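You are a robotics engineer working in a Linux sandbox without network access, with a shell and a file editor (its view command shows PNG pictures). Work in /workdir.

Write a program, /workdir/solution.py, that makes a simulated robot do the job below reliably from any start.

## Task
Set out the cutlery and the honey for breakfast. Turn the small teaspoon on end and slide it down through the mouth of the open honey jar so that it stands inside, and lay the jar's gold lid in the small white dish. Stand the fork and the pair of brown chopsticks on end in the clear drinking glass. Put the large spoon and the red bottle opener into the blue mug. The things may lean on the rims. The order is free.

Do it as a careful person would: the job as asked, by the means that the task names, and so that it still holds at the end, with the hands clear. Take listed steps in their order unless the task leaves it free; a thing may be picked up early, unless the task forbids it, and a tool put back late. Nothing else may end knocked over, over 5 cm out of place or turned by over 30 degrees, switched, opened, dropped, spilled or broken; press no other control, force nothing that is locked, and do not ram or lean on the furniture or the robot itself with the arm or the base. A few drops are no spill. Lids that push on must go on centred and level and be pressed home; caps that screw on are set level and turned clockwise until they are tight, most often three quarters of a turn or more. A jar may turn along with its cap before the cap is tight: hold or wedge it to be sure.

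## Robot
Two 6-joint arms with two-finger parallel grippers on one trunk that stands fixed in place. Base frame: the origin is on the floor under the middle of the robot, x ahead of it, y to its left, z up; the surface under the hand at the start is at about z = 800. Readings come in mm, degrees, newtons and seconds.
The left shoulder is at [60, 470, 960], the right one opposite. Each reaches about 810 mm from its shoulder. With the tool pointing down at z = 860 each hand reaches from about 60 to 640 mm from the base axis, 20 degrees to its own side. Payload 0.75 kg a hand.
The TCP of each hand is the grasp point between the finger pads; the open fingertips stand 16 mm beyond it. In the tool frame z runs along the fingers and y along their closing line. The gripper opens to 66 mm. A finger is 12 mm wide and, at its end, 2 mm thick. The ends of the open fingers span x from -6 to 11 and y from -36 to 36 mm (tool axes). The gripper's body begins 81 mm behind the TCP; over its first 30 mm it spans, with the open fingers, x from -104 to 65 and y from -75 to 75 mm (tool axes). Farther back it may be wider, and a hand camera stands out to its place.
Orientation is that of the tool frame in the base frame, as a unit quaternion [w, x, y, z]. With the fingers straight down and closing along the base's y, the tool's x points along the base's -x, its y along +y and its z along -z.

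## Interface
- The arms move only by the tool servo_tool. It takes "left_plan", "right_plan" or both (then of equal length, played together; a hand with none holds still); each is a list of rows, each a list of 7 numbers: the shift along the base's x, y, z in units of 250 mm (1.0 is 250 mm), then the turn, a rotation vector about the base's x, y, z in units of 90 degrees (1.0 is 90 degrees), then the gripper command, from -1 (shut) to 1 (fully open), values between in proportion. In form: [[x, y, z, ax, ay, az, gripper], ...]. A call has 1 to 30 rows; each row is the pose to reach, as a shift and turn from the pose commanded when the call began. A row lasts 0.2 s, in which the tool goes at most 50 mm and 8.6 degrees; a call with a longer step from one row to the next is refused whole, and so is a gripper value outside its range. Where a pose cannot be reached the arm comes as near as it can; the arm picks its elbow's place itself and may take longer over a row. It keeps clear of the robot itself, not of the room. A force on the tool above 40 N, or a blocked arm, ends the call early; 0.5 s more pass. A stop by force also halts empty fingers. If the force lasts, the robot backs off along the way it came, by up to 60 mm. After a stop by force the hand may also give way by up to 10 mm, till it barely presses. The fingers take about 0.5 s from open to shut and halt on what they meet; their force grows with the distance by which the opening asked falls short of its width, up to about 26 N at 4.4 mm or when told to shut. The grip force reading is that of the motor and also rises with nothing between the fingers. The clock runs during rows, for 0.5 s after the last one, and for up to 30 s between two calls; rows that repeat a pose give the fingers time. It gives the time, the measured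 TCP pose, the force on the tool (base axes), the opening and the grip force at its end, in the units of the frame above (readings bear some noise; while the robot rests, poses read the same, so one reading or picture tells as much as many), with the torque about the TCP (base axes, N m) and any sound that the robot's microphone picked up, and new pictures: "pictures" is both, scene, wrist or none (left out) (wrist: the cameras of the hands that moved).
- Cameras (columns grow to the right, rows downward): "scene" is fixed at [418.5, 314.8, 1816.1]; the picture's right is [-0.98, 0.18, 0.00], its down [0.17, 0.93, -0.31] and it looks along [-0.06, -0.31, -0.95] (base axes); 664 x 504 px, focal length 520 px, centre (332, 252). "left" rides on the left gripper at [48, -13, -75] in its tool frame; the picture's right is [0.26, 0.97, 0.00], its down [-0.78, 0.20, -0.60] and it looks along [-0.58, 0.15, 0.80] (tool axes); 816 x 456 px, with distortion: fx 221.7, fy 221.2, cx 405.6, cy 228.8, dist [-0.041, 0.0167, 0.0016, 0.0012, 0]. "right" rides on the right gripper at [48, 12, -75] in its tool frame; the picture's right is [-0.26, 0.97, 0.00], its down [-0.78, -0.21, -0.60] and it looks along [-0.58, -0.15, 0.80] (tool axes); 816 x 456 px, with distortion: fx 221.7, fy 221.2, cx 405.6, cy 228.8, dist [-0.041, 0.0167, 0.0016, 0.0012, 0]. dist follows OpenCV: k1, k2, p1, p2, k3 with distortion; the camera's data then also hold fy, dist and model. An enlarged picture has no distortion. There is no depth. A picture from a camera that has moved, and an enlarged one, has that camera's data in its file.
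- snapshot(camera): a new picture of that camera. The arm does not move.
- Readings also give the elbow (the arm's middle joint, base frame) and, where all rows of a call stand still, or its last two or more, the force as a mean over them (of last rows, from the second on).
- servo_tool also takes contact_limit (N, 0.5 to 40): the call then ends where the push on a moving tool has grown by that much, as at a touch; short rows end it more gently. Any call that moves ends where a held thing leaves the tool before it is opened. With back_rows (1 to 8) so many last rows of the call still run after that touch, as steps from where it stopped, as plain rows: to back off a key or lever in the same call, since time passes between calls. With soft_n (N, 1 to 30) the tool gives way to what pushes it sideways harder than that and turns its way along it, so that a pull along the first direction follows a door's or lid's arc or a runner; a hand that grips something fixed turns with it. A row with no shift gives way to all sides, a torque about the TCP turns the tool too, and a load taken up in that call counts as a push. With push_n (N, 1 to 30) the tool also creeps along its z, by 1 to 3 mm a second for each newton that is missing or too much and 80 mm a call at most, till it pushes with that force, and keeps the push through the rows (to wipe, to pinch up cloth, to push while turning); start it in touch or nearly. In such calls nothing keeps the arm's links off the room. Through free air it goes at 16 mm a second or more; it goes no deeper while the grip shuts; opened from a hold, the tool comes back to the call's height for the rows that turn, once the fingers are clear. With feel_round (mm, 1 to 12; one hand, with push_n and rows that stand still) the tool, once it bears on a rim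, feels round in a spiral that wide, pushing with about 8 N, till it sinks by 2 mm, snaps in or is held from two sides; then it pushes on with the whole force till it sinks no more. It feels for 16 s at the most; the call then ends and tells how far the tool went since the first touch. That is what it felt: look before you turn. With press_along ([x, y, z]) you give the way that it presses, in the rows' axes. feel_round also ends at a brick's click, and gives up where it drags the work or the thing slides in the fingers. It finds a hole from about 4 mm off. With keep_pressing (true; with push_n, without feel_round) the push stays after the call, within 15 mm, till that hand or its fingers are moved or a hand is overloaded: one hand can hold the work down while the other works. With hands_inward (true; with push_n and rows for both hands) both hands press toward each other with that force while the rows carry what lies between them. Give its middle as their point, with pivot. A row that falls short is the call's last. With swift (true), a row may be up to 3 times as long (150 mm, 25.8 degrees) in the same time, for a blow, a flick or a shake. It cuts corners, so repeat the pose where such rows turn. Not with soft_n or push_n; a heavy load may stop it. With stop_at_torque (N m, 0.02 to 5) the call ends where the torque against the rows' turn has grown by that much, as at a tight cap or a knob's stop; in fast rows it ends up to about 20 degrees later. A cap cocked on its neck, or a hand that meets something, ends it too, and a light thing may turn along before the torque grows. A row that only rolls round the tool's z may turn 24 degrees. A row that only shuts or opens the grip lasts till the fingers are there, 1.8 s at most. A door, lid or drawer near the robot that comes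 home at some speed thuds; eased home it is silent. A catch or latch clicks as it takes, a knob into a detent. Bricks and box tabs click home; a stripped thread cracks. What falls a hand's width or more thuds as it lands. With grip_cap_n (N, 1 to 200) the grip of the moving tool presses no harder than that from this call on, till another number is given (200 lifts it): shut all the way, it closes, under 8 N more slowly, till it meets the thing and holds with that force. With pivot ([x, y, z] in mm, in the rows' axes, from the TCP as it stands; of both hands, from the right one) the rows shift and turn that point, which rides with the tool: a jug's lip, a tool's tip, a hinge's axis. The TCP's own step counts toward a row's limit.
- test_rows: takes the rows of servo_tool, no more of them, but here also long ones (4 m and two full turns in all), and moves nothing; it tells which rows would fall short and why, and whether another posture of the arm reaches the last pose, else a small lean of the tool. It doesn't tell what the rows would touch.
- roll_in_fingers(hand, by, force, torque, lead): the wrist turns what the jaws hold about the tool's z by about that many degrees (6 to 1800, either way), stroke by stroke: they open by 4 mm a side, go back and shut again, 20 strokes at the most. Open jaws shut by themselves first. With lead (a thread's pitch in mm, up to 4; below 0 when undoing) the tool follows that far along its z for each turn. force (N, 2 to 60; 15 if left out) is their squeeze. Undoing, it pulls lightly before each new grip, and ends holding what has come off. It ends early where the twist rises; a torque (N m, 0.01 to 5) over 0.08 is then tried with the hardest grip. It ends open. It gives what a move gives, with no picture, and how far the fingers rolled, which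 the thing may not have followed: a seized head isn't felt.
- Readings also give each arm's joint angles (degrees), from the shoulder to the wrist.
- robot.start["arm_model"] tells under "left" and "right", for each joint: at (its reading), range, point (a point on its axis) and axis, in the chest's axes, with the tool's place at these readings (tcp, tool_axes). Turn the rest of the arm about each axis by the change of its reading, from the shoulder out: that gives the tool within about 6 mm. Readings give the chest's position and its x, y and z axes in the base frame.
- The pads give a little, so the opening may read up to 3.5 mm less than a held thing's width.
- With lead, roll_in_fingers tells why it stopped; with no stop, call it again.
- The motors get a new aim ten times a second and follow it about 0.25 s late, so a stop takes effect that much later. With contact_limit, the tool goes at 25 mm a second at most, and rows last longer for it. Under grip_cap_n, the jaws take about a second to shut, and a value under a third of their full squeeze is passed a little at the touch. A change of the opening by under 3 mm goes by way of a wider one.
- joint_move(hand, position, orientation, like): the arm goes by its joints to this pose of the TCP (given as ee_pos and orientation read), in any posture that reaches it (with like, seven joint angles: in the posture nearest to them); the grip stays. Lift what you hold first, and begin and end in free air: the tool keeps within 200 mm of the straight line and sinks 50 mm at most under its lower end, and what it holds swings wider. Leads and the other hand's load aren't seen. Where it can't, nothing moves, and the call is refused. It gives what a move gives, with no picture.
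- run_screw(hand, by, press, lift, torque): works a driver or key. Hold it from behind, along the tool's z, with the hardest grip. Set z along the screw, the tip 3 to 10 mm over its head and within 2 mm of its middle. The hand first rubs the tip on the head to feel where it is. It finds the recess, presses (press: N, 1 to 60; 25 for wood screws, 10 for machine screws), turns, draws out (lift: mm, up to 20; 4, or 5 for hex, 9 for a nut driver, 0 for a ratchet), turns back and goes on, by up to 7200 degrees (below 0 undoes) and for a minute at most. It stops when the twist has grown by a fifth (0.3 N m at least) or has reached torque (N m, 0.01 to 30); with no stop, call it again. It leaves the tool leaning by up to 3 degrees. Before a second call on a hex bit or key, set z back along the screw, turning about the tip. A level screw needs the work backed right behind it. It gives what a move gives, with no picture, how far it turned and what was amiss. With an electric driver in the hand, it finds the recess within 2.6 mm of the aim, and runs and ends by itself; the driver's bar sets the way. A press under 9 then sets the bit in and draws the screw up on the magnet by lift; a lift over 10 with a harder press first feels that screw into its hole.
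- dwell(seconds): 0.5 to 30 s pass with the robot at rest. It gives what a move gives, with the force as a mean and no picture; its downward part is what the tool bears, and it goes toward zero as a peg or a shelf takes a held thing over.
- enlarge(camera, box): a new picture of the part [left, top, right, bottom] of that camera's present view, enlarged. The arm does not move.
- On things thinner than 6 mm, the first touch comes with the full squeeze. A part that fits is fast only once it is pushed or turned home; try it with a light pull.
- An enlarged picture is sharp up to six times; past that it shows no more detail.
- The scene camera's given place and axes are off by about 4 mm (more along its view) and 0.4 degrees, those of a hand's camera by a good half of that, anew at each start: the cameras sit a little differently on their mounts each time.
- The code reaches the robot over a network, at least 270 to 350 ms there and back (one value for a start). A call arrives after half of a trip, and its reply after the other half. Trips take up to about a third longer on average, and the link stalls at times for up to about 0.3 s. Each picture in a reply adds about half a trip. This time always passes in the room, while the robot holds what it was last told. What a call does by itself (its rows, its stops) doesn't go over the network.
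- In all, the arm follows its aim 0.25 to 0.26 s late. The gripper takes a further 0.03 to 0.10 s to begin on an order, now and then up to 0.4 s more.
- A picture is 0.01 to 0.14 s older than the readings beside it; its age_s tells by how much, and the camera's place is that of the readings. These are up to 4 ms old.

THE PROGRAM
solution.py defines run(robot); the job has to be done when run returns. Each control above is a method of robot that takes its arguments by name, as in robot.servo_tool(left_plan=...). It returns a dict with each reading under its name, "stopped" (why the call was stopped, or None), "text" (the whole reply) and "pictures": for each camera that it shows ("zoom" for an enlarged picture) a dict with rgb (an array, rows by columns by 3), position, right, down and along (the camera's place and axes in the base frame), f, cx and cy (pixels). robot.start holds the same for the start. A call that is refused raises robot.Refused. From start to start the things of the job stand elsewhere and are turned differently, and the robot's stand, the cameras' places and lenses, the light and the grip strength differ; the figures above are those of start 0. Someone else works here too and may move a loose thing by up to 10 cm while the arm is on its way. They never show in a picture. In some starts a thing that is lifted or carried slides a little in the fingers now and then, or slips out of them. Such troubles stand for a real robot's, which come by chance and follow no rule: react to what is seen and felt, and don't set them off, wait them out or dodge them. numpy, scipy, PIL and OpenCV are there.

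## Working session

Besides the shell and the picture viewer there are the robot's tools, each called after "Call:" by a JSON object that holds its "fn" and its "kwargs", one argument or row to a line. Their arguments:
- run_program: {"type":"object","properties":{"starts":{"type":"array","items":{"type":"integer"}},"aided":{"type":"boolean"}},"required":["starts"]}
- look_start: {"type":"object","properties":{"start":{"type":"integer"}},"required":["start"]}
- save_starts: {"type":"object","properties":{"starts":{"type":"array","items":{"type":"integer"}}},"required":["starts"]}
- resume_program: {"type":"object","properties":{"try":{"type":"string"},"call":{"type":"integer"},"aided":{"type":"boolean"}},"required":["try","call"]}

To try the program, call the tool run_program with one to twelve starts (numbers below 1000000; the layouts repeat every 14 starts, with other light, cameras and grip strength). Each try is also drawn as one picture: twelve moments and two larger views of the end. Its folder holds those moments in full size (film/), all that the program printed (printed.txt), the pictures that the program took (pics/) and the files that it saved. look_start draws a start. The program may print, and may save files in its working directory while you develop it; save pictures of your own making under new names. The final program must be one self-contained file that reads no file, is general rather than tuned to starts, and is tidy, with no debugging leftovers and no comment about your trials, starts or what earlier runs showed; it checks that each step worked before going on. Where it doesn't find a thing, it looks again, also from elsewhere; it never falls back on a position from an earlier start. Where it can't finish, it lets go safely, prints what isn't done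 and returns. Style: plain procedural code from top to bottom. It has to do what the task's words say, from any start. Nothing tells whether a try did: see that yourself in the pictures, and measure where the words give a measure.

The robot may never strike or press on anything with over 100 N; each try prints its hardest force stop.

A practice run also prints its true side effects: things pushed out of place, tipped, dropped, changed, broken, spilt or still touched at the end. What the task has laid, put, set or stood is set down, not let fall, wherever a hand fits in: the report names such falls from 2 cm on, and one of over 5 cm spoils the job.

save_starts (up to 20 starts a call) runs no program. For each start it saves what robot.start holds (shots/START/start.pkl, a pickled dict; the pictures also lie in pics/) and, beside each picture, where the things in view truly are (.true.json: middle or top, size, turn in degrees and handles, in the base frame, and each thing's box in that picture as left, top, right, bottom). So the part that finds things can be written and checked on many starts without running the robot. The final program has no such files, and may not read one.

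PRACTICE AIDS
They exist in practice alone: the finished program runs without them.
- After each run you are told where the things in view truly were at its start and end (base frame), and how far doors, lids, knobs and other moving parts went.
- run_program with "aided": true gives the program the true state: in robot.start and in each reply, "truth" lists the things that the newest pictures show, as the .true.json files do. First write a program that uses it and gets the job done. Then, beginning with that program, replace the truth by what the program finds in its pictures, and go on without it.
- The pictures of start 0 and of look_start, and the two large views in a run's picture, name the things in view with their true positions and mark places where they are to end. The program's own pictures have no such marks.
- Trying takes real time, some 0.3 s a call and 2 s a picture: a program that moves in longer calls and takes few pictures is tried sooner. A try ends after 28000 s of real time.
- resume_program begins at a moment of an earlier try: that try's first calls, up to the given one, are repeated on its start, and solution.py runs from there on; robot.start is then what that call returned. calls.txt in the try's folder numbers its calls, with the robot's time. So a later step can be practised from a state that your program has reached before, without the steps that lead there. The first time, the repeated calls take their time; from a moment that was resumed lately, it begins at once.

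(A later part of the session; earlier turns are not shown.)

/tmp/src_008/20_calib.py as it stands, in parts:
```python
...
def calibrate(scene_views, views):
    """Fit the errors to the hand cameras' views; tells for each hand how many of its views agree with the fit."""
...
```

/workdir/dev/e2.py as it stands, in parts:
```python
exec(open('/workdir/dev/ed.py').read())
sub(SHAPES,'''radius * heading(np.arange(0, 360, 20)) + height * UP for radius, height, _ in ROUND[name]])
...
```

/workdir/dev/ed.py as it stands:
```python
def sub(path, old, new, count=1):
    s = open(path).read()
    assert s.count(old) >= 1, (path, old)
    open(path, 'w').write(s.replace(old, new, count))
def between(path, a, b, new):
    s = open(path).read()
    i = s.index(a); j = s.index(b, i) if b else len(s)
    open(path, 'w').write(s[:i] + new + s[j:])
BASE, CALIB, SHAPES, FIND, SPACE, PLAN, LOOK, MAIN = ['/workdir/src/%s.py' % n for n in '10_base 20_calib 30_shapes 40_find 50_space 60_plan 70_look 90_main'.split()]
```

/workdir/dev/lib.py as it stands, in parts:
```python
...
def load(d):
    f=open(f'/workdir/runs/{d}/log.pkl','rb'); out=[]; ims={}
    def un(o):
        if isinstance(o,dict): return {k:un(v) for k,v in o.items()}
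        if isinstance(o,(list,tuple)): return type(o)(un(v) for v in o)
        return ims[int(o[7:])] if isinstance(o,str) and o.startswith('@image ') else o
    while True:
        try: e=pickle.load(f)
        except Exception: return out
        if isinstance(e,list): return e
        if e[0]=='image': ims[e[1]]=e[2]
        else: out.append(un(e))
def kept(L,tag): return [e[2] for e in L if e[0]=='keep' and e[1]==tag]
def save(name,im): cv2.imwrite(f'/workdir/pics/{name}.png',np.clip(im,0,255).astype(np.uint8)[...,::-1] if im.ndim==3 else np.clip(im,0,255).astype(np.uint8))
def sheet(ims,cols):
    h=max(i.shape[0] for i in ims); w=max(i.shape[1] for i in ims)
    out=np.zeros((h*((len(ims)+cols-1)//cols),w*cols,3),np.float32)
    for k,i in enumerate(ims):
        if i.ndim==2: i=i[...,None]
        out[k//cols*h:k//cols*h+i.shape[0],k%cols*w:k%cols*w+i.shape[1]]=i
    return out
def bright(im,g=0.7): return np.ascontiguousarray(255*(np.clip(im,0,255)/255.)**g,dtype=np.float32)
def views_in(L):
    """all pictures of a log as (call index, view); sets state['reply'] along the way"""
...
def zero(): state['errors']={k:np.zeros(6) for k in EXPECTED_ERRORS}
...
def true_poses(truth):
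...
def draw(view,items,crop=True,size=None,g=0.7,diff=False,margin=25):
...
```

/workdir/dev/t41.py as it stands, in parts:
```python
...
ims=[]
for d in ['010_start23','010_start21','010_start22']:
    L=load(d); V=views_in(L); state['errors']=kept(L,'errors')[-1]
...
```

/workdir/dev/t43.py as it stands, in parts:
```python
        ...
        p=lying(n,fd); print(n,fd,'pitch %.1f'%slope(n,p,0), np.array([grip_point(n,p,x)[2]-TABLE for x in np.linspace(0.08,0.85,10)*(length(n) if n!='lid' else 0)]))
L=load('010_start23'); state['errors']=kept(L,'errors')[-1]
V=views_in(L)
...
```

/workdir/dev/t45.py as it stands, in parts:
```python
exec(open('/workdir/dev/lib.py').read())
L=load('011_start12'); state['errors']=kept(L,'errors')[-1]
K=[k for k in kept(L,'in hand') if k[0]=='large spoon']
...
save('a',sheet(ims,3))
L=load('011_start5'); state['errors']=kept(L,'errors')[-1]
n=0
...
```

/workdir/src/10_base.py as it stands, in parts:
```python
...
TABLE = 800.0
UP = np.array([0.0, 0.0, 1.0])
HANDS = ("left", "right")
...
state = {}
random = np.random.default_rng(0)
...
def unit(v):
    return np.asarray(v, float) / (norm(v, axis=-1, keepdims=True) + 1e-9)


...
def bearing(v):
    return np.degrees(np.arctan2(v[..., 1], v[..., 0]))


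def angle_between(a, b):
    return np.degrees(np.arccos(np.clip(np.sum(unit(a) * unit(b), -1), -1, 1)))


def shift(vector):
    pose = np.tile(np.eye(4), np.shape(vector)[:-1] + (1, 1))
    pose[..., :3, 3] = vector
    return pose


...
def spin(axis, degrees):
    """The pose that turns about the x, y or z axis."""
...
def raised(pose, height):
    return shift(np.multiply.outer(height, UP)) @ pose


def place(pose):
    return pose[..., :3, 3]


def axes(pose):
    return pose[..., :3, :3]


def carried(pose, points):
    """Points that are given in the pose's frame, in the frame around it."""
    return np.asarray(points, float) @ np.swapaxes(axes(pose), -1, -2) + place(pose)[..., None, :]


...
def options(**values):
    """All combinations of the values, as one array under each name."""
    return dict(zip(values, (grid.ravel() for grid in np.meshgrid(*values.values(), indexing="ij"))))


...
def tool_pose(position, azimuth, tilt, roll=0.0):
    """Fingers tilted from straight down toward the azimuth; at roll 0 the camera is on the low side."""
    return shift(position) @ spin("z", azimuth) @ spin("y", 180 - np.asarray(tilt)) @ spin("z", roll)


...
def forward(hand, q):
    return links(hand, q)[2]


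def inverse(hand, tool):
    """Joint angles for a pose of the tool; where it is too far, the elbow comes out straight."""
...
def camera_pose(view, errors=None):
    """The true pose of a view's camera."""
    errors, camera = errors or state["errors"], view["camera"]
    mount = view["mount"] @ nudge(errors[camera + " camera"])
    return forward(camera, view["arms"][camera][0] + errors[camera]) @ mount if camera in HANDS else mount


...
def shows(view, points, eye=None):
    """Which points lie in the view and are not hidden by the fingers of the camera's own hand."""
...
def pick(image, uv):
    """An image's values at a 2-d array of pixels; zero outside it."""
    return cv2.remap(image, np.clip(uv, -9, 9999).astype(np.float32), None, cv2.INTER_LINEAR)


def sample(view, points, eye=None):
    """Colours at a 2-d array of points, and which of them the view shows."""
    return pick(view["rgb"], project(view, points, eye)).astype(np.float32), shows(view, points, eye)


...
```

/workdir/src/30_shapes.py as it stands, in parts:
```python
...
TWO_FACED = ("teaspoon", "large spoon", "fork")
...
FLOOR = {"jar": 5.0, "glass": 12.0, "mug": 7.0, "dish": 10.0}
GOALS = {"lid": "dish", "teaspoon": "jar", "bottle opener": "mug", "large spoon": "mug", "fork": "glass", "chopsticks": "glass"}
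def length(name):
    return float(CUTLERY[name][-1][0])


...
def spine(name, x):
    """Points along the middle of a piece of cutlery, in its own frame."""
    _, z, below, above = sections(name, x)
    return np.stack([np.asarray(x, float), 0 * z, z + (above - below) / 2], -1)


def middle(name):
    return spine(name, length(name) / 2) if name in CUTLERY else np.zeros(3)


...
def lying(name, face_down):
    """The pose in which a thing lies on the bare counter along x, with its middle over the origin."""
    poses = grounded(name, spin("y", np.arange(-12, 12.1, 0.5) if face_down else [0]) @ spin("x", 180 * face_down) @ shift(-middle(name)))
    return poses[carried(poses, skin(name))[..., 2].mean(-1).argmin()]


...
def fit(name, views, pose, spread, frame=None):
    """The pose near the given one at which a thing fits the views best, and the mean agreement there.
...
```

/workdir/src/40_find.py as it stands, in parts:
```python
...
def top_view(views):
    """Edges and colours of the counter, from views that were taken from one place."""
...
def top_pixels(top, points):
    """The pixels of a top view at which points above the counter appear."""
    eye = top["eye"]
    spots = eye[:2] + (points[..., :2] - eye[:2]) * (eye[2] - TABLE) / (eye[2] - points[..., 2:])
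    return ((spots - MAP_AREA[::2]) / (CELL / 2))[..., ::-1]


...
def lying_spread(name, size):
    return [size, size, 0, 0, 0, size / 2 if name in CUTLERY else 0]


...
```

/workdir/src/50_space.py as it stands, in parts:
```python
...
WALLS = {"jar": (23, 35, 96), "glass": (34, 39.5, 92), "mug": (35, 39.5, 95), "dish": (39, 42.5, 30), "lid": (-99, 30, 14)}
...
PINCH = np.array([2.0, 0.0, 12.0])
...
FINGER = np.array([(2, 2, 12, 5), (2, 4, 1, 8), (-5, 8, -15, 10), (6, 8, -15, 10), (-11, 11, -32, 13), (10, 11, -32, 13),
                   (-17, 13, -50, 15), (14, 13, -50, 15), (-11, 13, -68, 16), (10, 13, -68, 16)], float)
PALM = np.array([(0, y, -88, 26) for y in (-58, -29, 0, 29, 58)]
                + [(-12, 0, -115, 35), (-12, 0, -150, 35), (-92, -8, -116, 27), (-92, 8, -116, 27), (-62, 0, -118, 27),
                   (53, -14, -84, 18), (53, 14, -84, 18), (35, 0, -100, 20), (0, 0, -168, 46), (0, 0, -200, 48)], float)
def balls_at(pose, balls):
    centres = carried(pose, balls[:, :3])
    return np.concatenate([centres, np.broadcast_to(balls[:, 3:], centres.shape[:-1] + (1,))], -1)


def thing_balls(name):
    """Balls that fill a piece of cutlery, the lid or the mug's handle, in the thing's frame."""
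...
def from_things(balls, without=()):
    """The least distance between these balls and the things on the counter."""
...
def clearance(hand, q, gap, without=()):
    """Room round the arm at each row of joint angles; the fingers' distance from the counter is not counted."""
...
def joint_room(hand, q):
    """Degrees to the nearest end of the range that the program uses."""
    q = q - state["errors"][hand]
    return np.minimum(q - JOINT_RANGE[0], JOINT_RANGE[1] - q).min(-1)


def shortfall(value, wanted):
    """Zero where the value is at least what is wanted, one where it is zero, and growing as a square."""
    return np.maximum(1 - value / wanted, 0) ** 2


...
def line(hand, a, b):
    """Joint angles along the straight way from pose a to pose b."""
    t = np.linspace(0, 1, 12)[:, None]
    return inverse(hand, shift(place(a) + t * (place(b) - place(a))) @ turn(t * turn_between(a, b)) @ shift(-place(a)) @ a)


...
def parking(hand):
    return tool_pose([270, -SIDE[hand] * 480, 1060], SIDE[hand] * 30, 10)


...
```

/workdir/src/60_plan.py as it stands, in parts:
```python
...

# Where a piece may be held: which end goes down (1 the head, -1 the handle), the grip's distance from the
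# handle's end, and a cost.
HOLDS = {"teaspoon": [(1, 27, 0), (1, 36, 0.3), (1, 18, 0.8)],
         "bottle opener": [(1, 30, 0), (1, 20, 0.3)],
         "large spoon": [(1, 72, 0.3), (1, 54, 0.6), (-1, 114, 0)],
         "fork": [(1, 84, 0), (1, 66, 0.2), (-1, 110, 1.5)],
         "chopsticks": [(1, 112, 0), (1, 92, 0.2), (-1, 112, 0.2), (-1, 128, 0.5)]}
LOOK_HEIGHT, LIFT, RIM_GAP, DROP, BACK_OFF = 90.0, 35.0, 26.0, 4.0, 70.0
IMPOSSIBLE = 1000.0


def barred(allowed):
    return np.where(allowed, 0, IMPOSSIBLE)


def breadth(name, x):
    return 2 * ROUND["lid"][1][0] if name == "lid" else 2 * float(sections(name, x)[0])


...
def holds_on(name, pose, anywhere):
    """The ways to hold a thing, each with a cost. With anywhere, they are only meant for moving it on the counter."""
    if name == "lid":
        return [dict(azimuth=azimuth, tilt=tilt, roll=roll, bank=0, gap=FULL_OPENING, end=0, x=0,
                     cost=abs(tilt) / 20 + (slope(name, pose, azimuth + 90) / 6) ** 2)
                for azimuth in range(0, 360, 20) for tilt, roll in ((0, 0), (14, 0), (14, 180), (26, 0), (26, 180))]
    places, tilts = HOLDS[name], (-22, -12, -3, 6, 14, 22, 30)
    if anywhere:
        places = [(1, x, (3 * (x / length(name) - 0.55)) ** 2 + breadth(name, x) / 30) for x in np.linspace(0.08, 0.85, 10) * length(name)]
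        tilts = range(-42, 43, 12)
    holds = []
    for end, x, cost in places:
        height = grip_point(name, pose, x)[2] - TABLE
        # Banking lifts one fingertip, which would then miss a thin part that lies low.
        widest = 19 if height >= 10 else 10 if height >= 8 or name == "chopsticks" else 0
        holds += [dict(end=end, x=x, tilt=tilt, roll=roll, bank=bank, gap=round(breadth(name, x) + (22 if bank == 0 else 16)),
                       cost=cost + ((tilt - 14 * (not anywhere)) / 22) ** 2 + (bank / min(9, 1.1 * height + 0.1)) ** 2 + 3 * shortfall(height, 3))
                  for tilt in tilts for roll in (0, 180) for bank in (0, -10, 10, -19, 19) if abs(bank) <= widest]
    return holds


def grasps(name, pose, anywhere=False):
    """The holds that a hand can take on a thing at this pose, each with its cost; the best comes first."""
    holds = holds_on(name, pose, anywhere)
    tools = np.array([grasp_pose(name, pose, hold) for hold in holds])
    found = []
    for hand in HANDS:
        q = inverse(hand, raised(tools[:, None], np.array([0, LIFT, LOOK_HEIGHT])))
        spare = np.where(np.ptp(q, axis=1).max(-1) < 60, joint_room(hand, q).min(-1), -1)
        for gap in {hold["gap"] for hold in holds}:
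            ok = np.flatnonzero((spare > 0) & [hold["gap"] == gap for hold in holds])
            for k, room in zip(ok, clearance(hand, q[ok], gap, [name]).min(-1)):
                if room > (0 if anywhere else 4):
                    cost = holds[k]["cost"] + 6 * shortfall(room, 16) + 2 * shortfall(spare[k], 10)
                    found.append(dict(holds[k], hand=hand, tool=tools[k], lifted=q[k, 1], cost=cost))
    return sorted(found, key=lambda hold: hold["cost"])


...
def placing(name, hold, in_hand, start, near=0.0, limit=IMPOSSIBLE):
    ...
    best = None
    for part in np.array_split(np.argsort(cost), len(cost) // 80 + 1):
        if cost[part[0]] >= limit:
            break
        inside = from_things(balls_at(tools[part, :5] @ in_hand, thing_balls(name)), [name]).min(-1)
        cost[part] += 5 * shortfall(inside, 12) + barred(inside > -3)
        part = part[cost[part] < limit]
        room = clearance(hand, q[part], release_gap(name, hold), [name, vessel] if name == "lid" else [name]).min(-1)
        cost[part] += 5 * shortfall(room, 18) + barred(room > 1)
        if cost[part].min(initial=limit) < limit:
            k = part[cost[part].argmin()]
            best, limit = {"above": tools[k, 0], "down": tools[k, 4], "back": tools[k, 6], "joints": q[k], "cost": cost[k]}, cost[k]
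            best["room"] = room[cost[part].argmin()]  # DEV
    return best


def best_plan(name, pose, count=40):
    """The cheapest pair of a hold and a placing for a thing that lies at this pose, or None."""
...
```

View /workdir/pics/a.png

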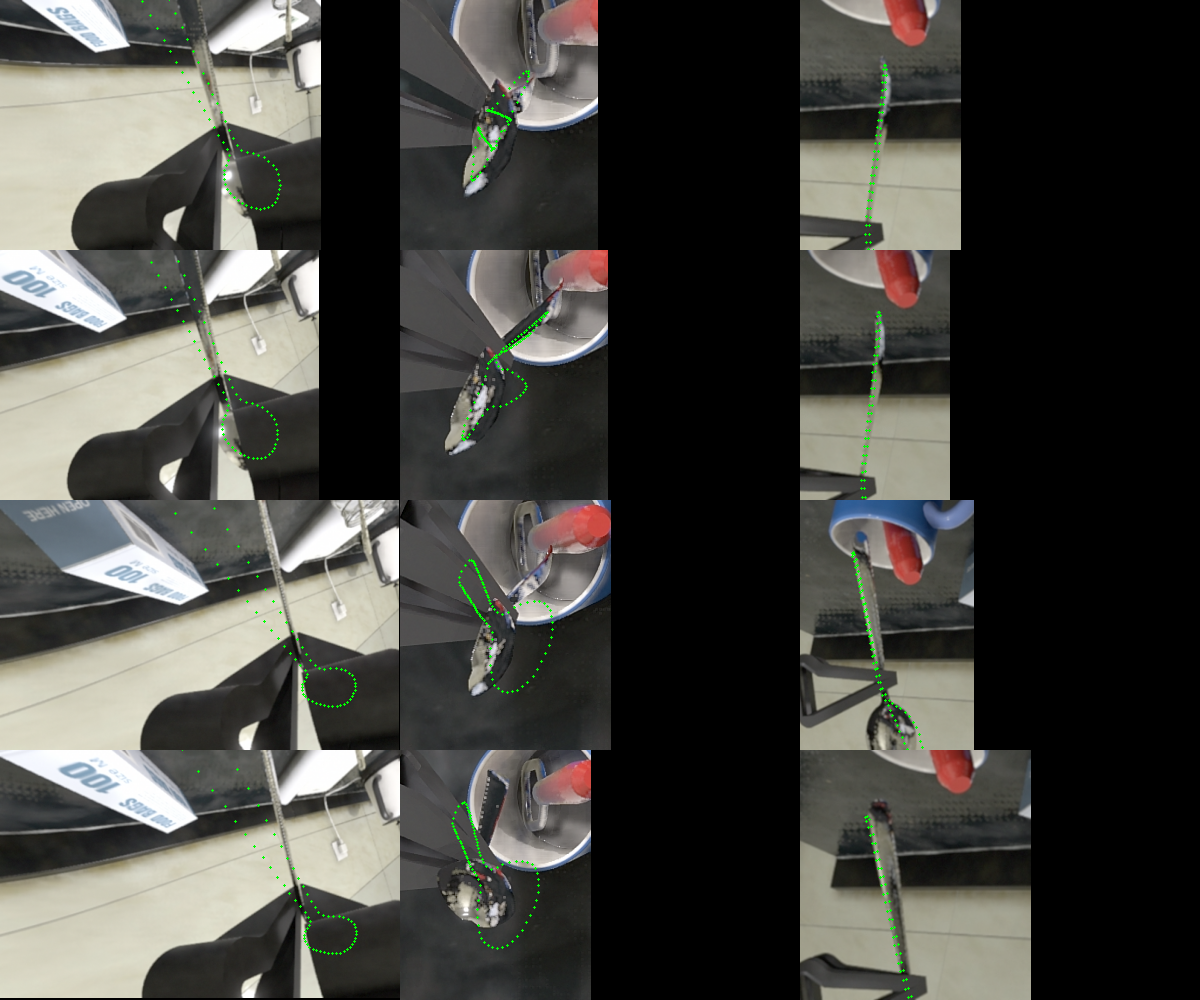

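```bash
cd /workdir && cat >> dev/lib.py <<'E'
def parked(L):
    state['reply']=dict([e[2] for e in L if e[0]=='servo_tool'][0])
    for h in HANDS:
        P=parking(h); x,y,z,w=Rotation.from_matrix(axes(P)).as_quat(); state['reply'][h+'_ee_pos']=place(P); state['reply'][h+'_orientation']=[w,x,y,z]
def brief(h): return h and {k:(round(float(v),1) if not isinstance(v,str) else v) for k,v in h.items() if k not in('tool','lifted','in hand')}
E
cat > dev/t46.py <<'E'
exec(open('/workdir/dev/lib.py').read())
ims=[]
for d,idx in (('011_start0',-1),('011_start9',0)):
    L=load(d); state['errors']=kept(L,'errors')[-1]; parked(L)
    name,rough,views,things,pose,truth=[k for k in kept(L,'fallen') if k[0]=='teaspoon'][idx]
    things=dict(things); things.pop('chopsticks') if d.endswith('0') else 0
    state['things']=things; things[name]=pose
    for v in views: ims.append(draw(v,[(name,pose,(0,255,0))],size=(400,300),margin=120))
    print(d,'empty openings',sorted({round(e[2][h+'_opening'],1) for e in L if e[0]=='servo_tool' for h in HANDS if e[2][h+'_opening']<3}))
    o=options(x=np.arange(8,136,8.),skew=(-40,-20,0,20,40),tilt=np.arange(-60,61,10),roll=(0,180),bank=(-30,-15,0,15,30))
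    spot=carried(pose,spine(name,o['x']))
    T=spin('z',bearing(pose[:3,0])+o['skew'])@spin('x',o['bank'])@tool_pose(np.zeros(3),0,o['tilt'],o['roll'])
    T=shift(spot*[1,1,0]+[0,0,TABLE+6]-axes(T)@PINCH)@T
    for h in HANDS:
        q=inverse(h,raised(T[:,None],np.array([0,35,90]))); ok=np.flatnonzero(joint_room(h,q).min(-1)>0)
        for gap in (0,18,28):
            room=clearance(h,q[ok],gap,[name]).min(-1); b=ok[np.argsort(-room)[:3]]
            print(h,gap,len(ok),(room>2).sum(),np.sort(room)[::-1][:3],[[int(o[k][i]) for k in o] for i in b])
            m=(o['skew'][ok]==0)&(o['bank'][ok]==0)
            if m.any(): print('    plain',room[m].max().round(1),[int(o[k][ok[m][room[m].argmax()]]) for k in o])
    del L
save('a',sheet(ims,3))
E
OMP_NUM_THREADS=1 python3 dev/t46.py
```

```text
011_start0 empty openings [0.0, 0.1]
left 0 1165 12 [12.4 12.  10.8] [[120, -40, -30, 0, 30], [128, -40, -20, 180, 30], [128, -40, -20, 0, 30]]
left 18 1165 6 [12.  11.1 10.8] [[128, -40, -20, 180, 30], [120, -40, -30, 0, 30], [128, -40, -20, 0, 30]]
left 28 1165 6 [12.  10.9 10.8] [[128, -40, -20, 180, 30], [120, -40, -30, 0, 30], [128, -40, -20, 0, 30]]
right 0 1076 104 [16.9 16.9 15.1] [[128, -20, -30, 180, 30], [128, -40, -30, 180, 30], [128, -40, -30, 0, 30]]
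    plain -4.4 [112, 0, -30, 180, 0]
right 18 1076 61 [16.9 15.1 14.6] [[128, -40, -30, 180, 30], [128, -40, -30, 0, 30], [128, -40, -30, 180, 15]]
    plain -6.9 [128, 0, -20, 180, 0]
right 28 1076 47 [16.9 15.1 14.6] [[128, -40, -30, 180, 30], [128, -40, -30, 0, 30], [128, -40, -30, 180, 15]]
    plain -6.9 [128, 0, -20, 180, 0]
011_start9 empty openings [0.0, 0.1, 0.2]
left 0 0 0 [] []
left 18 0 0 [] []
left 28 0 0 [] []
right 0 2993 35 [10.8  9.6  9.6] [[128, 40, -20, 180, 0], [128, 20, -30, 0, 0], [120, 40, -30, 0, 0]]
    plain 3.0 [128, 0, -20, 180, 0]
right 18 2993 28 [10.8  9.6  9.6] [[128, 40, -20, 180, 0], [128, 20, -30, 0, 0], [128, 40, -30, 0, 0]]
    plain 0.5 [128, 0, -20, 0, 0]
right 28 2993 27 [10.8  9.6  9.6] [[128, 40, -20, 180, 0], [128, 20, -30, 0, 0], [128, 40, -30, 0, 0]]
    plain 0.5 [128, 0, -20, 0, 0]
```

View /workdir/pics/a.png

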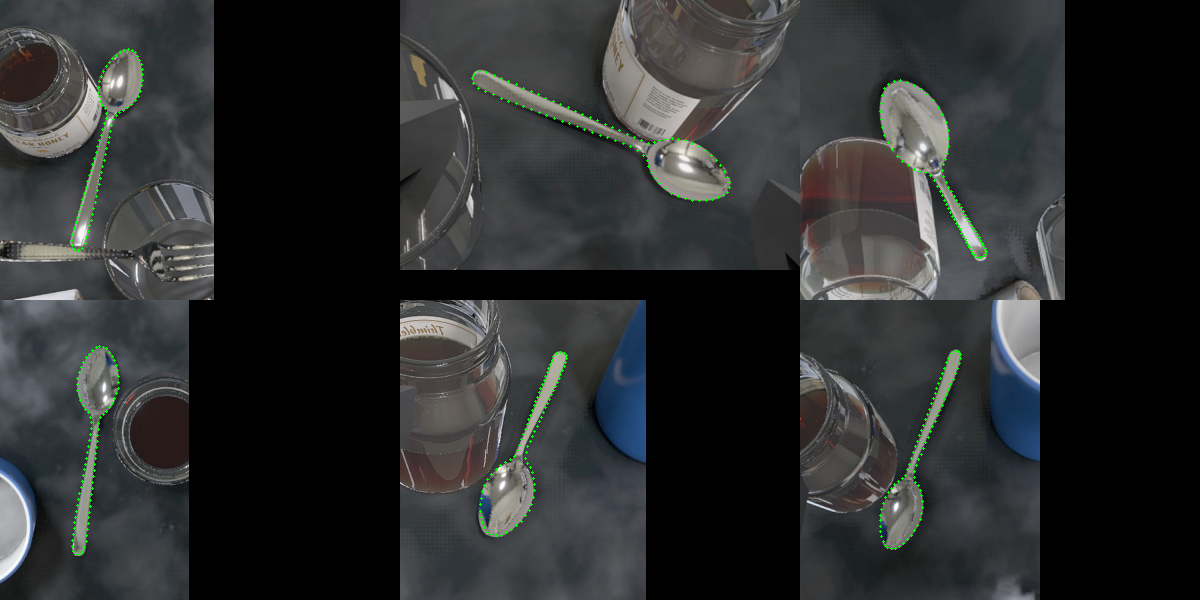

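```bash
cd /workdir && cat > dev/t47.py <<'E'
exec(open('/workdir/dev/lib.py').read())
best={'x':[], 'y':[]}
for d in ['011_start0','011_start5','011_start12','010_start23','010_start22']:
    L=load(d); V=views_in(L); state['errors']=kept(L,'errors')[-1]
    for n,v in V:
        for h in HANDS:
            if h==v['camera']: continue
            q,g=v['arms'][h]; T=forward(h,q+state['errors'][h]); P=carried(T,[(0,0,0),(0,70,-100),(0,-70,-100),(-100,0,-110),(60,0,-80)])
            if not shows(v,P).all(): continue
            e=place(inv(T)@camera_pose(v))-[0,0,-80]; res=v['f']/norm(e)
            for k,a in (('x',0),('y',1)):
                if res>0.9: best[k].append((abs(unit(e)[a]),np.sign(e[a]),res,d,n,v,T,g,dict(state['errors'])))
    for k in best: best[k]=sorted(best[k],key=lambda b:-b[0])[:25]
    del L,V
ims=[]
for k in 'xy':
    seen=set(); c=0
    for al,sg,res,d,n,v,T,g,err in best[k]:
        if (d,n//15) in seen: continue
        seen.add((d,n//15)); state['errors']=err; c+=1
        if c>2: break
        u,z=np.meshgrid(np.arange(-130,110,0.4),np.arange(-170,30,0.4))
        P=np.stack([0*u,u,z],-1) if k=='x' else np.stack([u,0*u,z],-1)
        im=bright(sample(v,carried(T,P.reshape(-1,3)).reshape(P.shape))[0],0.55)
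        for t in range(-120,110,20): cv2.line(im,(int((t+130)/0.4),0),(int((t+130)/0.4),8),(255,255,0),1); cv2.putText(im,str(t),(int((t+130)/0.4)-12,20),0,0.35,(255,255,0))
        for t in range(-160,30,20): cv2.line(im,(0,int((t+170)/0.4)),(600,int((t+170)/0.4)),(120,120,0),1); cv2.putText(im,str(t),(2,int((t+170)/0.4)),0,0.35,(255,255,0))
        f=FINGER+[0,g/2,0,0]
        for b in np.vstack([f,f*[1,-1,1,1],PALM]): cv2.circle(im,(int((b[1 if k=='x' else 0]+130)/0.4),int((b[2]+170)/0.4)),int(b[3]/0.4),(0,200,0),1)
        print(k,round(al,2),sg,round(res,1),d,n,v['camera'],place(inv(T)@camera_pose(v)),g)
        ims.append(im)
save('a',sheet(ims,2))
E
OMP_NUM_THREADS=1 python3 dev/t47.py
```

```text
x 0.99 -1.0 1.9 011_start5 239 scene [-1346.1   211.5  -106.1] 30.7
x 0.98 -1.0 2.2 011_start12 300 scene [-876.6  180.7 -109.1] 4.8
y 0.85 -1.0 1.3 011_start5 198 left [ 175.  -339.5   28.9] 47.7
y 0.6 1.0 1.1 011_start12 505 right [140.5 189.9 126.7] 37.1
```

View /workdir/pics/a.png

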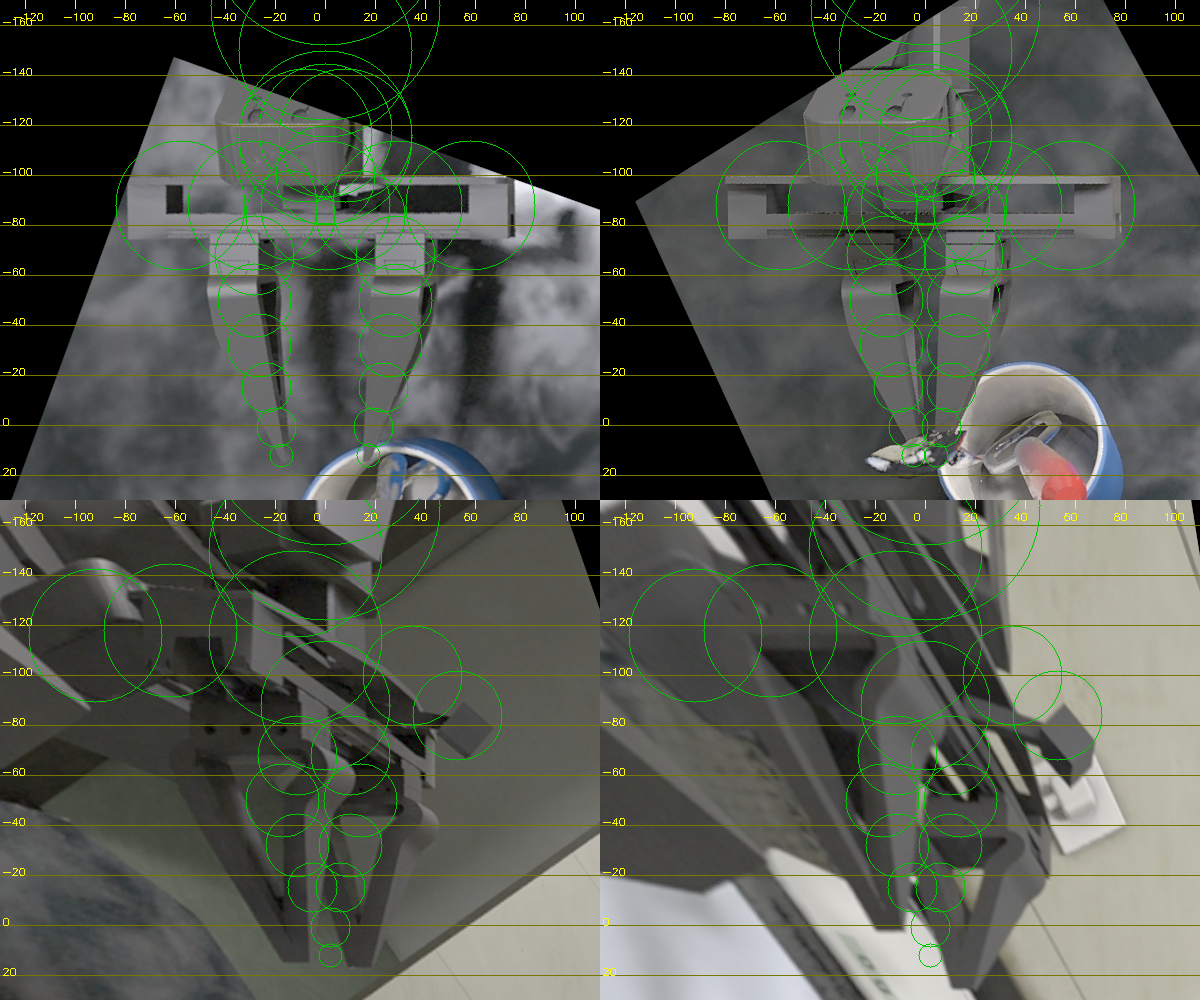

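```bash
cd /workdir && cat > dev/e3.py <<'E'
exec(open('/workdir/dev/ed.py').read())
sub(SPACE,'[(0, y, -88, 26) for y in (-58, -29, 0, 29, 58)]','[(0, y, -88, 17) for y in range(-64, 65, 16)]')
between(PLAN,'# Where a piece may be held','LOOK_HEIGHT','''# Where a piece may be held: which end goes down (1 the head, -1 the handle), the grip's distance from the
# handle's end, and a cost. HANDHOLDS are such distances for only moving it on the counter.
HOLDS = {"teaspoon": [(1, 27, 0), (1, 36, 0.3), (1, 18, 0.8)],
         "bottle opener": [(1, 30, 0), (1, 20, 0.3)],
         "large spoon": [(1, 72, 0), (1, 54, 0), (1, 36, 0.8)],
         "fork": [(1, 84, 0), (1, 66, 0), (1, 48, 0.8)],
         "chopsticks": [(1, 112, 0), (1, 92, 0.2), (-1, 112, 0.2), (-1, 128, 0.5)]}
HANDHOLDS = {"teaspoon": (12, 27, 42, 57, 70, 118), "bottle opener": (15, 30, 45, 60, 75, 124),
             "large spoon": (15, 35, 55, 75, 95, 160), "fork": (15, 35, 55, 70, 85, 150),
             "chopsticks": (12, 50, 92, 112, 140, 170, 200)}
''')
sub(PLAN,'''[(1, x, (3 * (x / length(name) - 0.55)) ** 2 + breadth(name, x) / 30) for x in np.linspace(0.08, 0.85, 10) * length(name)]''','''[(1, x, (4 * (x / length(name) - 0.45)) ** 2) for x in HANDHOLDS[name]]''')
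sub(PLAN,'room > (0 if anywhere else 4)','room > (2 if anywhere else 5)')
sub(PLAN,'cost[part] += 5 * shortfall(room, 18) + barred(room > 1)','cost[part] += 5 * shortfall(room, 22) + barred(room > 3)')
E
python3 dev/e3.py; cat > dev/t48.py <<'E'
exec(open('/workdir/dev/lib.py').read())
import json
L=load('010_start23'); zero(); parked(L); del L
def layout(k):
    tr=[]
    for c in ('scene','left','right'): tr+=json.load(open(f'/workdir/shots/{k}/pics/000_{c}.true.json'))['things']
    T=true_poses(tr)
    for n in FLOOR:
        if n in T: T[n][2,3]=TABLE
    return T
if __name__=='__main__':
  rng=np.random.default_rng(1); name=sys.argv[1]; res=[]
  for k in range(14):
    T=layout(k)
    if any(n not in T for n in FLOOR): print(k,'lacks',[n for n in FLOOR if n not in T]); continue
    state['things']={n:T[n] for n in FLOOR}; state['done']=[]; c=0
    while c<12:
        fd=name in TWO_FACED and rng.random()<0.3
        p=shift(place(T[GOALS[name]])*[1,1,0]+np.r_[rng.normal(size=2)*55-[35,0],0])@spin('z',rng.uniform(0,360))@lying(name,fd)
        if from_things(balls_at(p,thing_balls(name)),[name])<0: continue
        c+=1; state['things'][name]=p; g=grasps(name,p,True); res.append((k,len(g),g[0]['cost'] if g else 99,*carried(p,[middle(name)])[0,:2],bearing(p[:3,0])))
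  res=np.array(res); print('none',np.mean(res[:,1]==0).round(2),'cost>8',np.mean(res[:,2]>8).round(2),len(res)); print(res[res[:,1]==0][:,[0,3,4,5]].round().astype(int).tolist())
E
OMP_NUM_THREADS=1 python3 dev/t48.py teaspoon; OMP_NUM_THREADS=1 python3 dev/t48.py "bottle opener"
```

```text
none 0.28 cost>8 0.32 168
[[0, 543, 49, -7], [0, 573, -76, -59], [0, 532, -9, -70], [0, 584, -79, -149], [1, 549, -12, -87], [1, 613, -9, -143], [1, 612, -153, -142], [2, 532, -8, -91], [3, 570, 44, 49], [3, 571, 38, -105], [3, 614, 29, 75], [4, 642, -106, 47], [4, 523, 3, 77], [4, 620, -43, -23], [5, 730, -140, 1], [5, 617, -13, 72], [5, 662, -112, 42], [5, 612, -1, 157], [5, 620, -95, -24], [5, 588, -93, 88], [5, 666, -182, 104], [5, 620, -103, 129], [6, 560, 38, -148], [6, 567, 26, -24], [8, 586, -23, 110], [8, 505, -63, -77], [9, 607, -50, -28], [9, 616, -48, -23], [9, 692, -169, -165], [10, 570, 80, -156], [10, 641, -19, -69], [10, 655, 81, -75], [10, 661, -65, -108], [10, 591, 93, 13], [11, 720, -158, -173], [11, 749, -3, -48], [11, 685, -115, 58], [11, 612, 42, -16], [11, 590, -85, 129], [11, 661, -54, 178], [12, 670, -13, 121], [12, 647, -12, -162], [12, 669, -188, 125], [12, 593, 15, -126], [12, 680, -53, 113], [12, 594, -16, 30], [13, 618, -47, 30]]
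none 0.03 cost>8 0.05 168
[[2, 684, -78, -143], [3, 590, -44, -91], [4, 632, -294, -20], [9, 673, -217, -28], [10, 675, -151, -21]]
```

```bash
cd /workdir && cat > dev/t49.py <<'E'
__name__='x'
exec(open('/workdir/dev/t48.py').read())
def lean(name,end,az):
    v=GOALS[name]; c=place(state['things'][v]); inner,_,h=WALLS[v]
    foot,shaft=spine(name,np.array([length(name),length(name)-95] if end==1 else [0,95]))
    ax=spin("y", np.degrees(np.arctan2(*(shaft - foot)[[2, 0]]))) @ shift(-foot)
    low=np.array([-(inner-(8 if name!='chopsticks' else 6)),0,FLOOR[v]]); way=np.array([inner-(10 if name=='bottle opener' else 3),0,h])-low
    return shift(c)@spin('z',az)@shift(low)@spin('y',angle_between(way,UP)-90)@ax
rng=np.random.default_rng(0)
for order in eval(sys.argv[1]):
    print(order); out=[]
    for k in range(14):
        T=layout(k); state['things']=dict(T); state['done']=[]
        for n in GOALS:
            if n in order: break
            state['things'].pop(n,0)
        if any(n not in T for n in order+[GOALS[order[0]]]): continue
        row=[k]
        for n in order:
            p=best_plan(n,T[n])
            if not p: row.append('NONE'); state['things'][n]=lean(n,1,0)
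            else:
                h=p['hold']; row.append('%4.1f %s e%d x%d az%4d room%3d'%(p['cost'],h['hand'][0],h['end'],h['x'],bearing(p['way']['down'][:3,2]),p['way']['room']))
                state['things'][n]=lean(n,h['end'],bearing(p['way']['down'][:3,2])+rng.normal()*40)
            state['done'].append(n)
        print(*row,sep=' | ')
E
OMP_NUM_THREADS=1 python3 dev/t49.py "[['bottle opener','large spoon'],['large spoon','bottle opener']]"
```

```text
['bottle opener', 'large spoon']
0 |  0.5 r e1 x30 az   0 room 19 |  9.2 r e1 x54 az  74 room 19
1 |  0.6 r e1 x30 az -12 room 19 | 10.6 r e1 x54 az  87 room 16
2 |  0.6 r e1 x30 az -12 room 19 |  9.7 r e1 x54 az  74 room 19
3 |  1.0 r e1 x30 az   0 room 23 | 16.6 r e1 x72 az   0 room  4
4 |  0.5 r e1 x30 az -12 room 19 | 11.4 r e1 x54 az  62 room 21
5 |  0.5 r e1 x30 az   0 room 19 | 11.4 r e1 x54 az  50 room 16
6 |  0.7 r e1 x30 az  62 room 19 | 12.5 r e1 x36 az  37 room  7
7 |  0.7 r e1 x30 az  62 room 19 | 11.6 r e1 x72 az -37 room  9
8 |  0.6 r e1 x30 az  49 room 19 |  8.5 r e1 x54 az 100 room 16
9 |  1.0 r e1 x30 az -12 room 19 |  8.4 r e1 x54 az  75 room 16
10 |  0.5 r e1 x30 az -12 room 19 | 11.8 r e1 x36 az  87 room 34
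11 |  0.6 r e1 x30 az  50 room 19 |  9.2 r e1 x54 az -50 room 17
12 |  0.7 r e1 x30 az -12 room 19 | 10.1 r e1 x36 az -50 room 20
13 |  0.5 r e1 x30 az -12 room 19 | 10.2 r e1 x54 az  62 room 20
['large spoon', 'bottle opener']
0 |  0.3 r e1 x72 az   0 room 26 | 12.3 r e1 x20 az  12 room 16
1 |  0.2 r e1 x72 az  62 room 25 | 12.3 r e1 x20 az -12 room 16
2 |  0.4 r e1 x72 az  62 room 26 | 12.9 r e1 x20 az  87 room 17
3 |  1.3 r e1 x72 az  62 room 12 | 13.6 r e1 x20 az  12 room  4
4 |  0.3 r e1 x72 az -12 room 26 | 12.0 r e1 x20 az -12 room 17
5 |  0.3 r e1 x72 az -12 room 26 | 12.1 r e1 x20 az -12 room 16
6 |  0.4 r e1 x72 az -25 room 22 | 12.4 r e1 x30 az -50 room 13
7 |  0.3 r e1 x72 az -12 room 25 | 12.1 r e1 x20 az   0 room 16
8 |  0.3 r e1 x72 az  50 room 25 | 12.3 r e1 x20 az  87 room 17
9 |  0.2 r e1 x72 az  62 room 25 | 14.9 r e1 x20 az  49 room  5
10 |  1.5 r e1 x72 az  62 room 25 | 12.8 r e1 x20 az  75 room  5
11 |  0.3 r e1 x72 az  50 room 25 | 12.2 r e1 x20 az  87 room 17
12 |  0.5 r e1 x72 az  49 room 25 | 12.4 r e1 x20 az  74 room 17
13 |  0.3 r e1 x72 az  62 room 26 | 12.1 r e1 x20 az -12 room 17
```

```bash
cd /workdir && for r in runs/007* runs/008* runs/009* runs/010* runs/011*; do awk -v r=$r '/\]  large spoon .*cost/{split($0,a,"end.: "); s=substr(a[2],1,14); on=1; d=""} on&&/ down 0| down 10| down 22/{d=d" "$(NF-1)} on&&/ way /{w=$(NF-4)" "$(NF-2)" "$NF} on&&/in vessel large/{print r, s, "way",w, "downs",d; on=0}' $r/notes.txt; done | sed 's/runs.//'
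```

```text
008_start2 -1, 'x': 114,  way 3.5 11 7 downs  9.9] ]
008_start3 -1, 'x': 114,  way 3.9 15 3 downs  10.4] ]
009_start14 -1, 'x': 114,  way -37 2.6 11 downs  -0.6]
009_start15 -1, 'x': 114,  way -62 2.9 10 downs  -0.6]
009_start17 -1, 'x': 114,  way -0 4.1 15 downs  1.8]
009_start24 -1, 'x': 114,  way -13 4.2 21 downs  0.3]
010_start16 -1, 'x': 114,  way -25 5.1 3 downs  -1.7] 21.9] 7.6] 2.7]
010_start18 1, 'x': 72, 't way -38 4.3 15 downs  1.6] 22.7] 9.4] 0.4]
010_start19 -1, 'x': 114,  way -12 4.8 3 downs  0.4] 23.1] 9.1] -0.3]
010_start20 -1, 'x': 114,  way 63 3.1 12 downs  -0.5] 21.8] 9.4] 1.4]
010_start21 -1, 'x': 114,  way 63 3.4 7 downs  0.4] 23.4] 10.6] -0.2]
010_start22 -1, 'x': 114,  way -37 3.4 11 downs  -0.2] 22.8] ] -1.5]
010_start23 -1, 'x': 114,  way -12 3.4 8 downs  -0.6] 25.7] 6.8] 0.2]
010_start31 -1, 'x': 114,  way 0 3.1 7 downs  1.4] 23.4] 9.3] 1.4]
011_start0 -1, 'x': 114,  way -13 5.3 13 downs  22.3] ] -1.9]
011_start12 -1, 'x': 114,  way 74 7.6 4 downs  -0.7] 21.5] 8.1] 1.5]
011_start5 -1, 'x': 114,  way -12 6.6 5 downs  ] 21.3] 11.6] -0.5]
011_start9 -1, 'x': 114,  way -12 3.4 16 downs  -1.1] 23.9] 9.8] -0.9]awk: fatal: cannot open file `runs/007_start10/notes.txt' for reading: No such file or directory
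awk: fatal: cannot open file `runs/007_start11/notes.txt' for reading: No such file or directory
awk: fatal: cannot open file `runs/007_start12/notes.txt' for reading: No such file or directory
awk: fatal: cannot open file `runs/007_start13/notes.txt' for reading: No such file or directory
awk: fatal: cannot open file `runs/007_start2/notes.txt' for reading: No such file or directory
awk: fatal: cannot open file `runs/007_start3/notes.txt' for reading: No such file or directory
awk: fatal: cannot open file `runs/007_start4/notes.txt' for reading: No such file or directory
awk: fatal: cannot open file `runs/007_start5/notes.txt' for reading: No such file or directory
awk: fatal: cannot open file `runs/007_start6/notes.txt' for reading: No such file or directory
awk: fatal: cannot open file `runs/007_start7/notes.txt' for reading: No such file or directory
awk: fatal: cannot open file `runs/007_start8/notes.txt' for reading: No such file or directory
awk: fatal: cannot open file `runs/007_start9/notes.txt' for reading: No such file or directory
```

```bash
cd /workdir && sed -n '400,407p' runs/011_start0/calls.txt | cut -c1-150; cat > dev/t50.py <<'E'
exec(open('/workdir/dev/lib.py').read())
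L=load('011_start0'); n=0; calls={}
for e in L[1:]:
    if e[0]=='keep': continue
    n+=1
    if n in(403,404,405): calls[n]=e[1]; print(n,e[0],len(e[1]['right_plan']),np.round(e[1]['right_plan'][-1],3),e[2]['t'])
open('/workdir/solution.py','w').write('''import numpy as np
from scipy.spatial.transform import Rotation as R
def show(robot,t):
    for c in ("scene","left"):
        r=robot.enlarge(camera=c,box=BOX[c])
    print(t,[(x['centre'],x['yaw'],x['tilt']) for x in r['truth'] if x['name']=='spoon'])
def run(robot):
    show(robot,'before')
    robot.servo_tool(right_plan=%r)
    show(robot,'open')
    rows=np.array(%r); last=np.zeros(7)
    for k in range(1,len(rows),2):
        d=rows[k].copy(); d[:6]-=last[:6]; last=rows[k]; h=d.copy(); h[:6]/=2
        robot.servo_tool(right_plan=[h.tolist(),d.tolist()])
        show(robot,k)
BOX=%r
'''%(calls[404]['right_plan'],calls[405]['right_plan'],{e[1]['camera']:e[1]['box'] for e in [x for x in L[1:] if x[0]!='keep'][405:407]}))
E
OMP_NUM_THREADS=1 python3 dev/t50.py; tail -1 solution.py
```

```text
400 989.9 s snapshot
401 994.1 s servo_tool
402 995.8 s servo_tool
403 997.4 s servo_tool
404 999.5 s servo_tool
405 1002.7 s servo_tool
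406 1003.0 s enlarge
407 1003.6 s enlarge
403 servo_tool 4 [-0.   0.  -0.1 -0.   0.   0.  -1. ] 997.4
404 servo_tool 5 [ 0.   0.   0.   0.   0.   0.  -0.1] 999.5
405 servo_tool 9 [-0.3  0.   0.1  0.   0.  -0.  -0.1] 1002.7
BOX={'scene': [110, 79, 297, 220], 'left': [178, 34, 570, 253]}
```

Call:
{"fn": "resume_program", "kwargs": {
  "try": "011_start0",
  "call": 403,
  "aided": true
}}

```text
start 0: the program ran to its end; ended at 1002 s after 17 calls; force stops 0; side effects: dessert spoon on the floor; picture: runs/012_start0/film.png
truly, at the start (base frame, mm): teaspoon middle [496.0, -40.0, 807.0], turned 115.0 degrees; honey jar top [593.0, -22.0, 804.0], turned 171.0 degrees; fork middle [430.0, 220.0, 811.0], turned -90.0 degrees; tumbler top [517.0, 105.0, 812.0], turned -27.0 degrees; chopsticks middle [386.0, 163.0, 804.0], turned 95.0 degrees; bottle opener middle [317.0, -101.0, 812.0], turned 92.0 degrees; spoon middle [401.0, -208.0, 809.0], turned 93.0 degrees; lid middle [360.0, 350.0, 807.0], turned -90.0 degrees; dip dish middle [501.0, 299.0, 815.0], turned 94.0 degrees; mug middle [543.0, -184.0, 847.0], turned -94.0 degrees; tumbler middle [517.0, 105.0, 846.0], turned -27.0 degrees; honey jar middle [593.0, -22.0, 848.0], turned 171.0 degrees
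truly, at the end (base frame, mm): teaspoon middle [378.0, -4.0, 807.0], turned 125.0 degrees; fork middle [430.0, 220.0, 811.0], turned -90.0 degrees; chopsticks middle [386.0, 163.0, 804.0], turned 95.0 degrees; bottle opener middle [444.0, -67.0, 811.0], turned 102.0 degrees; mug top [544.0, -166.0, 807.0], turned -94.0 degrees; spoon middle [103.0, -224.0, 37.0], turned 54.0 degrees; lid middle [500.0, 300.0, 818.0], turned -87.0 degrees; dip dish middle [500.0, 299.0, 815.0], turned 94.0 degrees; mug middle [543.0, -184.0, 847.0], turned -94.0 degrees; honey jar middle [593.0, -22.0, 848.0], turned 171.0 degrees; tumbler middle [517.0, 105.0, 846.0], turned -27.0 degrees; unwrapped baking paper roll middle [765.0, 135.0, 825.0], turned 0.0 degrees; front dust tab middle [792.0, -222.0, 827.0], turned to -0.0 degrees (shut 0.0, open 150.0); carton flap middle [802.0, -240.0, 824.0], turned to 0.0 degrees (shut 0.0, open 170.0); kitchen scale tare button middle [777.0, 240.0, 819.0], slid to -0.0 (shut 0.0, open 2.0); large folded baking paper sheet middle [632.0, 375.0, 800.0]
truly, parts that move: kitchen scale tare button slides from 0 (shut) to 2 (open) mm: -0 at the start, -0 to -0 on the way, -0 at the end; carton flap turns from 0 (shut) to 170 (open) degrees: 0 at the start, 0 to 0 on the way, 0 at the end; right wide cupboard door turns from 0 (shut) to 108 (open) degrees: 0 at the start, 0 to 0 on the way, 0 at the end; front dust tab turns from 0 (shut) to 150 (open) degrees: -0 at the start, -0 to -0 on the way, -0 at the end
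before [([103.0, -224.0, 37.0], 54.0, 19)]
open [([103.0, -224.0, 37.0], 54.0, 19)]
1 [([103.0, -224.0, 37.0], 54.0, 19)]
3 [([103.0, -224.0, 37.0], 54.0, 19)]
5 [([103.0, -224.0, 37.0], 54.0, 19)]
7 [([103.0, -224.0, 37.0], 54.0, 19)]
```

```bash
cd /workdir && mkdir -p dev/data && cat > dev/t51.py <<'E'
exec(open('/workdir/dev/lib.py').read())
import os
for d in sorted(os.listdir('/workdir/runs')):
    if d<'007' or not os.path.exists(f'/workdir/runs/{d}/log.pkl') or os.path.exists(f'/workdir/dev/data/{d}.pkl'): continue
    L=load(d)
    try:
        V=views_in(L); E=kept(L,'errors')
        tiles=[v for n,v in V if v['camera']=='scene'][:8]; looks=[v for n,v in V if v['camera']!='scene' and v['dist'] is not None][:12]
        truth=[t for e in L[:14] if e[0]!='keep' and not isinstance(e[2],str) for t in e[2].get('truth') or []]
        if not E:
            zero(); calibrate(tiles,looks); E=[state['errors']]
        pickle.dump(dict(tiles=tiles,looks=looks,errors=E[-1],truth=true_poses(truth)),open(f'/workdir/dev/data/{d}.pkl','wb'))
        print(d,len(true_poses(truth)),end='; ')
    except Exception as e: print(d,'failed',repr(e))
    del L,V
E
OMP_NUM_THREADS=1 python3 dev/t51.py; cat > dev/t52.py <<'E'
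exec(open('/workdir/dev/lib.py').read())
def note(*a,**k): pass
ims=[]
for f in sorted(glob.glob('/workdir/dev/data/*.pkl')):
    D=pickle.load(open(f,'rb')); state['errors']=D['errors']; top=top_view(D['tiles'])
    if 'chopsticks' not in D['truth']: continue
    p,a=fit('chopsticks',D['tiles'],D['truth']['chopsticks'],lying_spread('chopsticks',6))
    p2,a2=fit('chopsticks',D['tiles'],D['truth']['chopsticks']@shift([230,0,0])@spin('z',180),lying_spread('chopsticks',6))
    if a2>a: p,a=p2,a2
    o=options(x=np.arange(90,220,10),y=np.arange(-9,10,1.5))
    c=pick(top['colours'],top_pixels(top,carried(p[None],np.c_[o['x'],o['y'],0*o['x']+6])))[0].reshape(13,-1,3)+3
    ground=np.median(top['colours'][::5,::5].reshape(-1,3),0)+3
    rb=(c[...,0]/c[...,2]).max(1); rg=(c[...,0]/c[...,1]).max(1)
    print(f[18:-4],'%.2f'%a,'ground rb %.2f'%(ground[0]/ground[2]),'rb',np.percentile(rb,[10,50]).round(2).tolist(),'rg',np.percentile(rg,[10,50]).round(2).tolist())
E
OMP_NUM_THREADS=1 python3 dev/t52.py | sed 's/\(\.[0-9][0-9]\)[0-9]*/\1/g'
```

```text
007_start10 failed ValueError('need at least one array to concatenate')
007_start11 failed ValueError('need at least one array to concatenate')
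007_start12 failed ValueError('need at least one array to concatenate')
007_start13 failed ValueError('need at least one array to concatenate')
007_start2 failed ValueError('need at least one array to concatenate')
007_start3 failed ValueError('need at least one array to concatenate')
007_start4 failed ValueError('need at least one array to concatenate')
007_start5 failed ValueError('need at least one array to concatenate')
007_start6 failed ValueError('need at least one array to concatenate')
007_start7 failed ValueError('need at least one array to concatenate')
007_start8 failed ValueError('need at least one array to concatenate')
007_start9 failed ValueError('need at least one array to concatenate')
008_start2 10; 008_start3 10; 009_start14 10; 009_start15 10; 009_start24 10; 010_start16 10; 010_start18 10; 010_start19 10; 010_start20 10; 010_start21 10; 010_start22 10; 010_start23 10; 010_start31 10; 011_start0 10; 011_start12 10; 011_start5 10; 011_start9 10; 008_start2 0.69 ground rb 0.88 rb [1.7, 1.78] rg [1.34, 1.37]
008_start3 0.65 ground rb 1.03 rb [2.17, 2.31] rg [1.47, 1.5]
009_start14 0.62 ground rb 0.89 rb [1.7, 1.79] rg [1.32, 1.35]
009_start15 0.66 ground rb 0.87 rb [1.77, 1.84] rg [1.36, 1.37]
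009_start24 0.51 ground rb 0.96 rb [1.72, 1.81] rg [1.32, 1.34]
010_start16 0.54 ground rb 0.82 rb [1.04, 1.26] rg [1.09, 1.21]
010_start18 0.60 ground rb 0.92 rb [1.59, 1.79] rg [1.34, 1.41]
010_start19 0.56 ground rb 0.93 rb [1.3, 1.48] rg [1.22, 1.3]
010_start20 0.65 ground rb 0.92 rb [1.74, 2.04] rg [1.37, 1.43]
010_start21 0.49 ground rb 0.96 rb [1.59, 1.71] rg [1.33, 1.38]
010_start22 0.54 ground rb 0.89 rb [1.7, 1.9] rg [1.35, 1.4]
010_start23 0.63 ground rb 0.95 rb [1.93, 2.09] rg [1.38, 1.41]
010_start31 0.60 ground rb 0.84 rb [1.75, 1.79] rg [1.4, 1.42]
011_start0 0.42 ground rb 0.93 rb [1.32, 1.48] rg [1.21, 1.27]
011_start12 0.58 ground rb 0.96 rb [1.7, 2.16] rg [1.37, 1.5]
011_start5 0.51 ground rb 0.95 rb [1.38, 1.52] rg [1.23, 1.28]
011_start9 0.64 ground rb 0.86 rb [1.86, 1.94] rg [1.37, 1.42]
```

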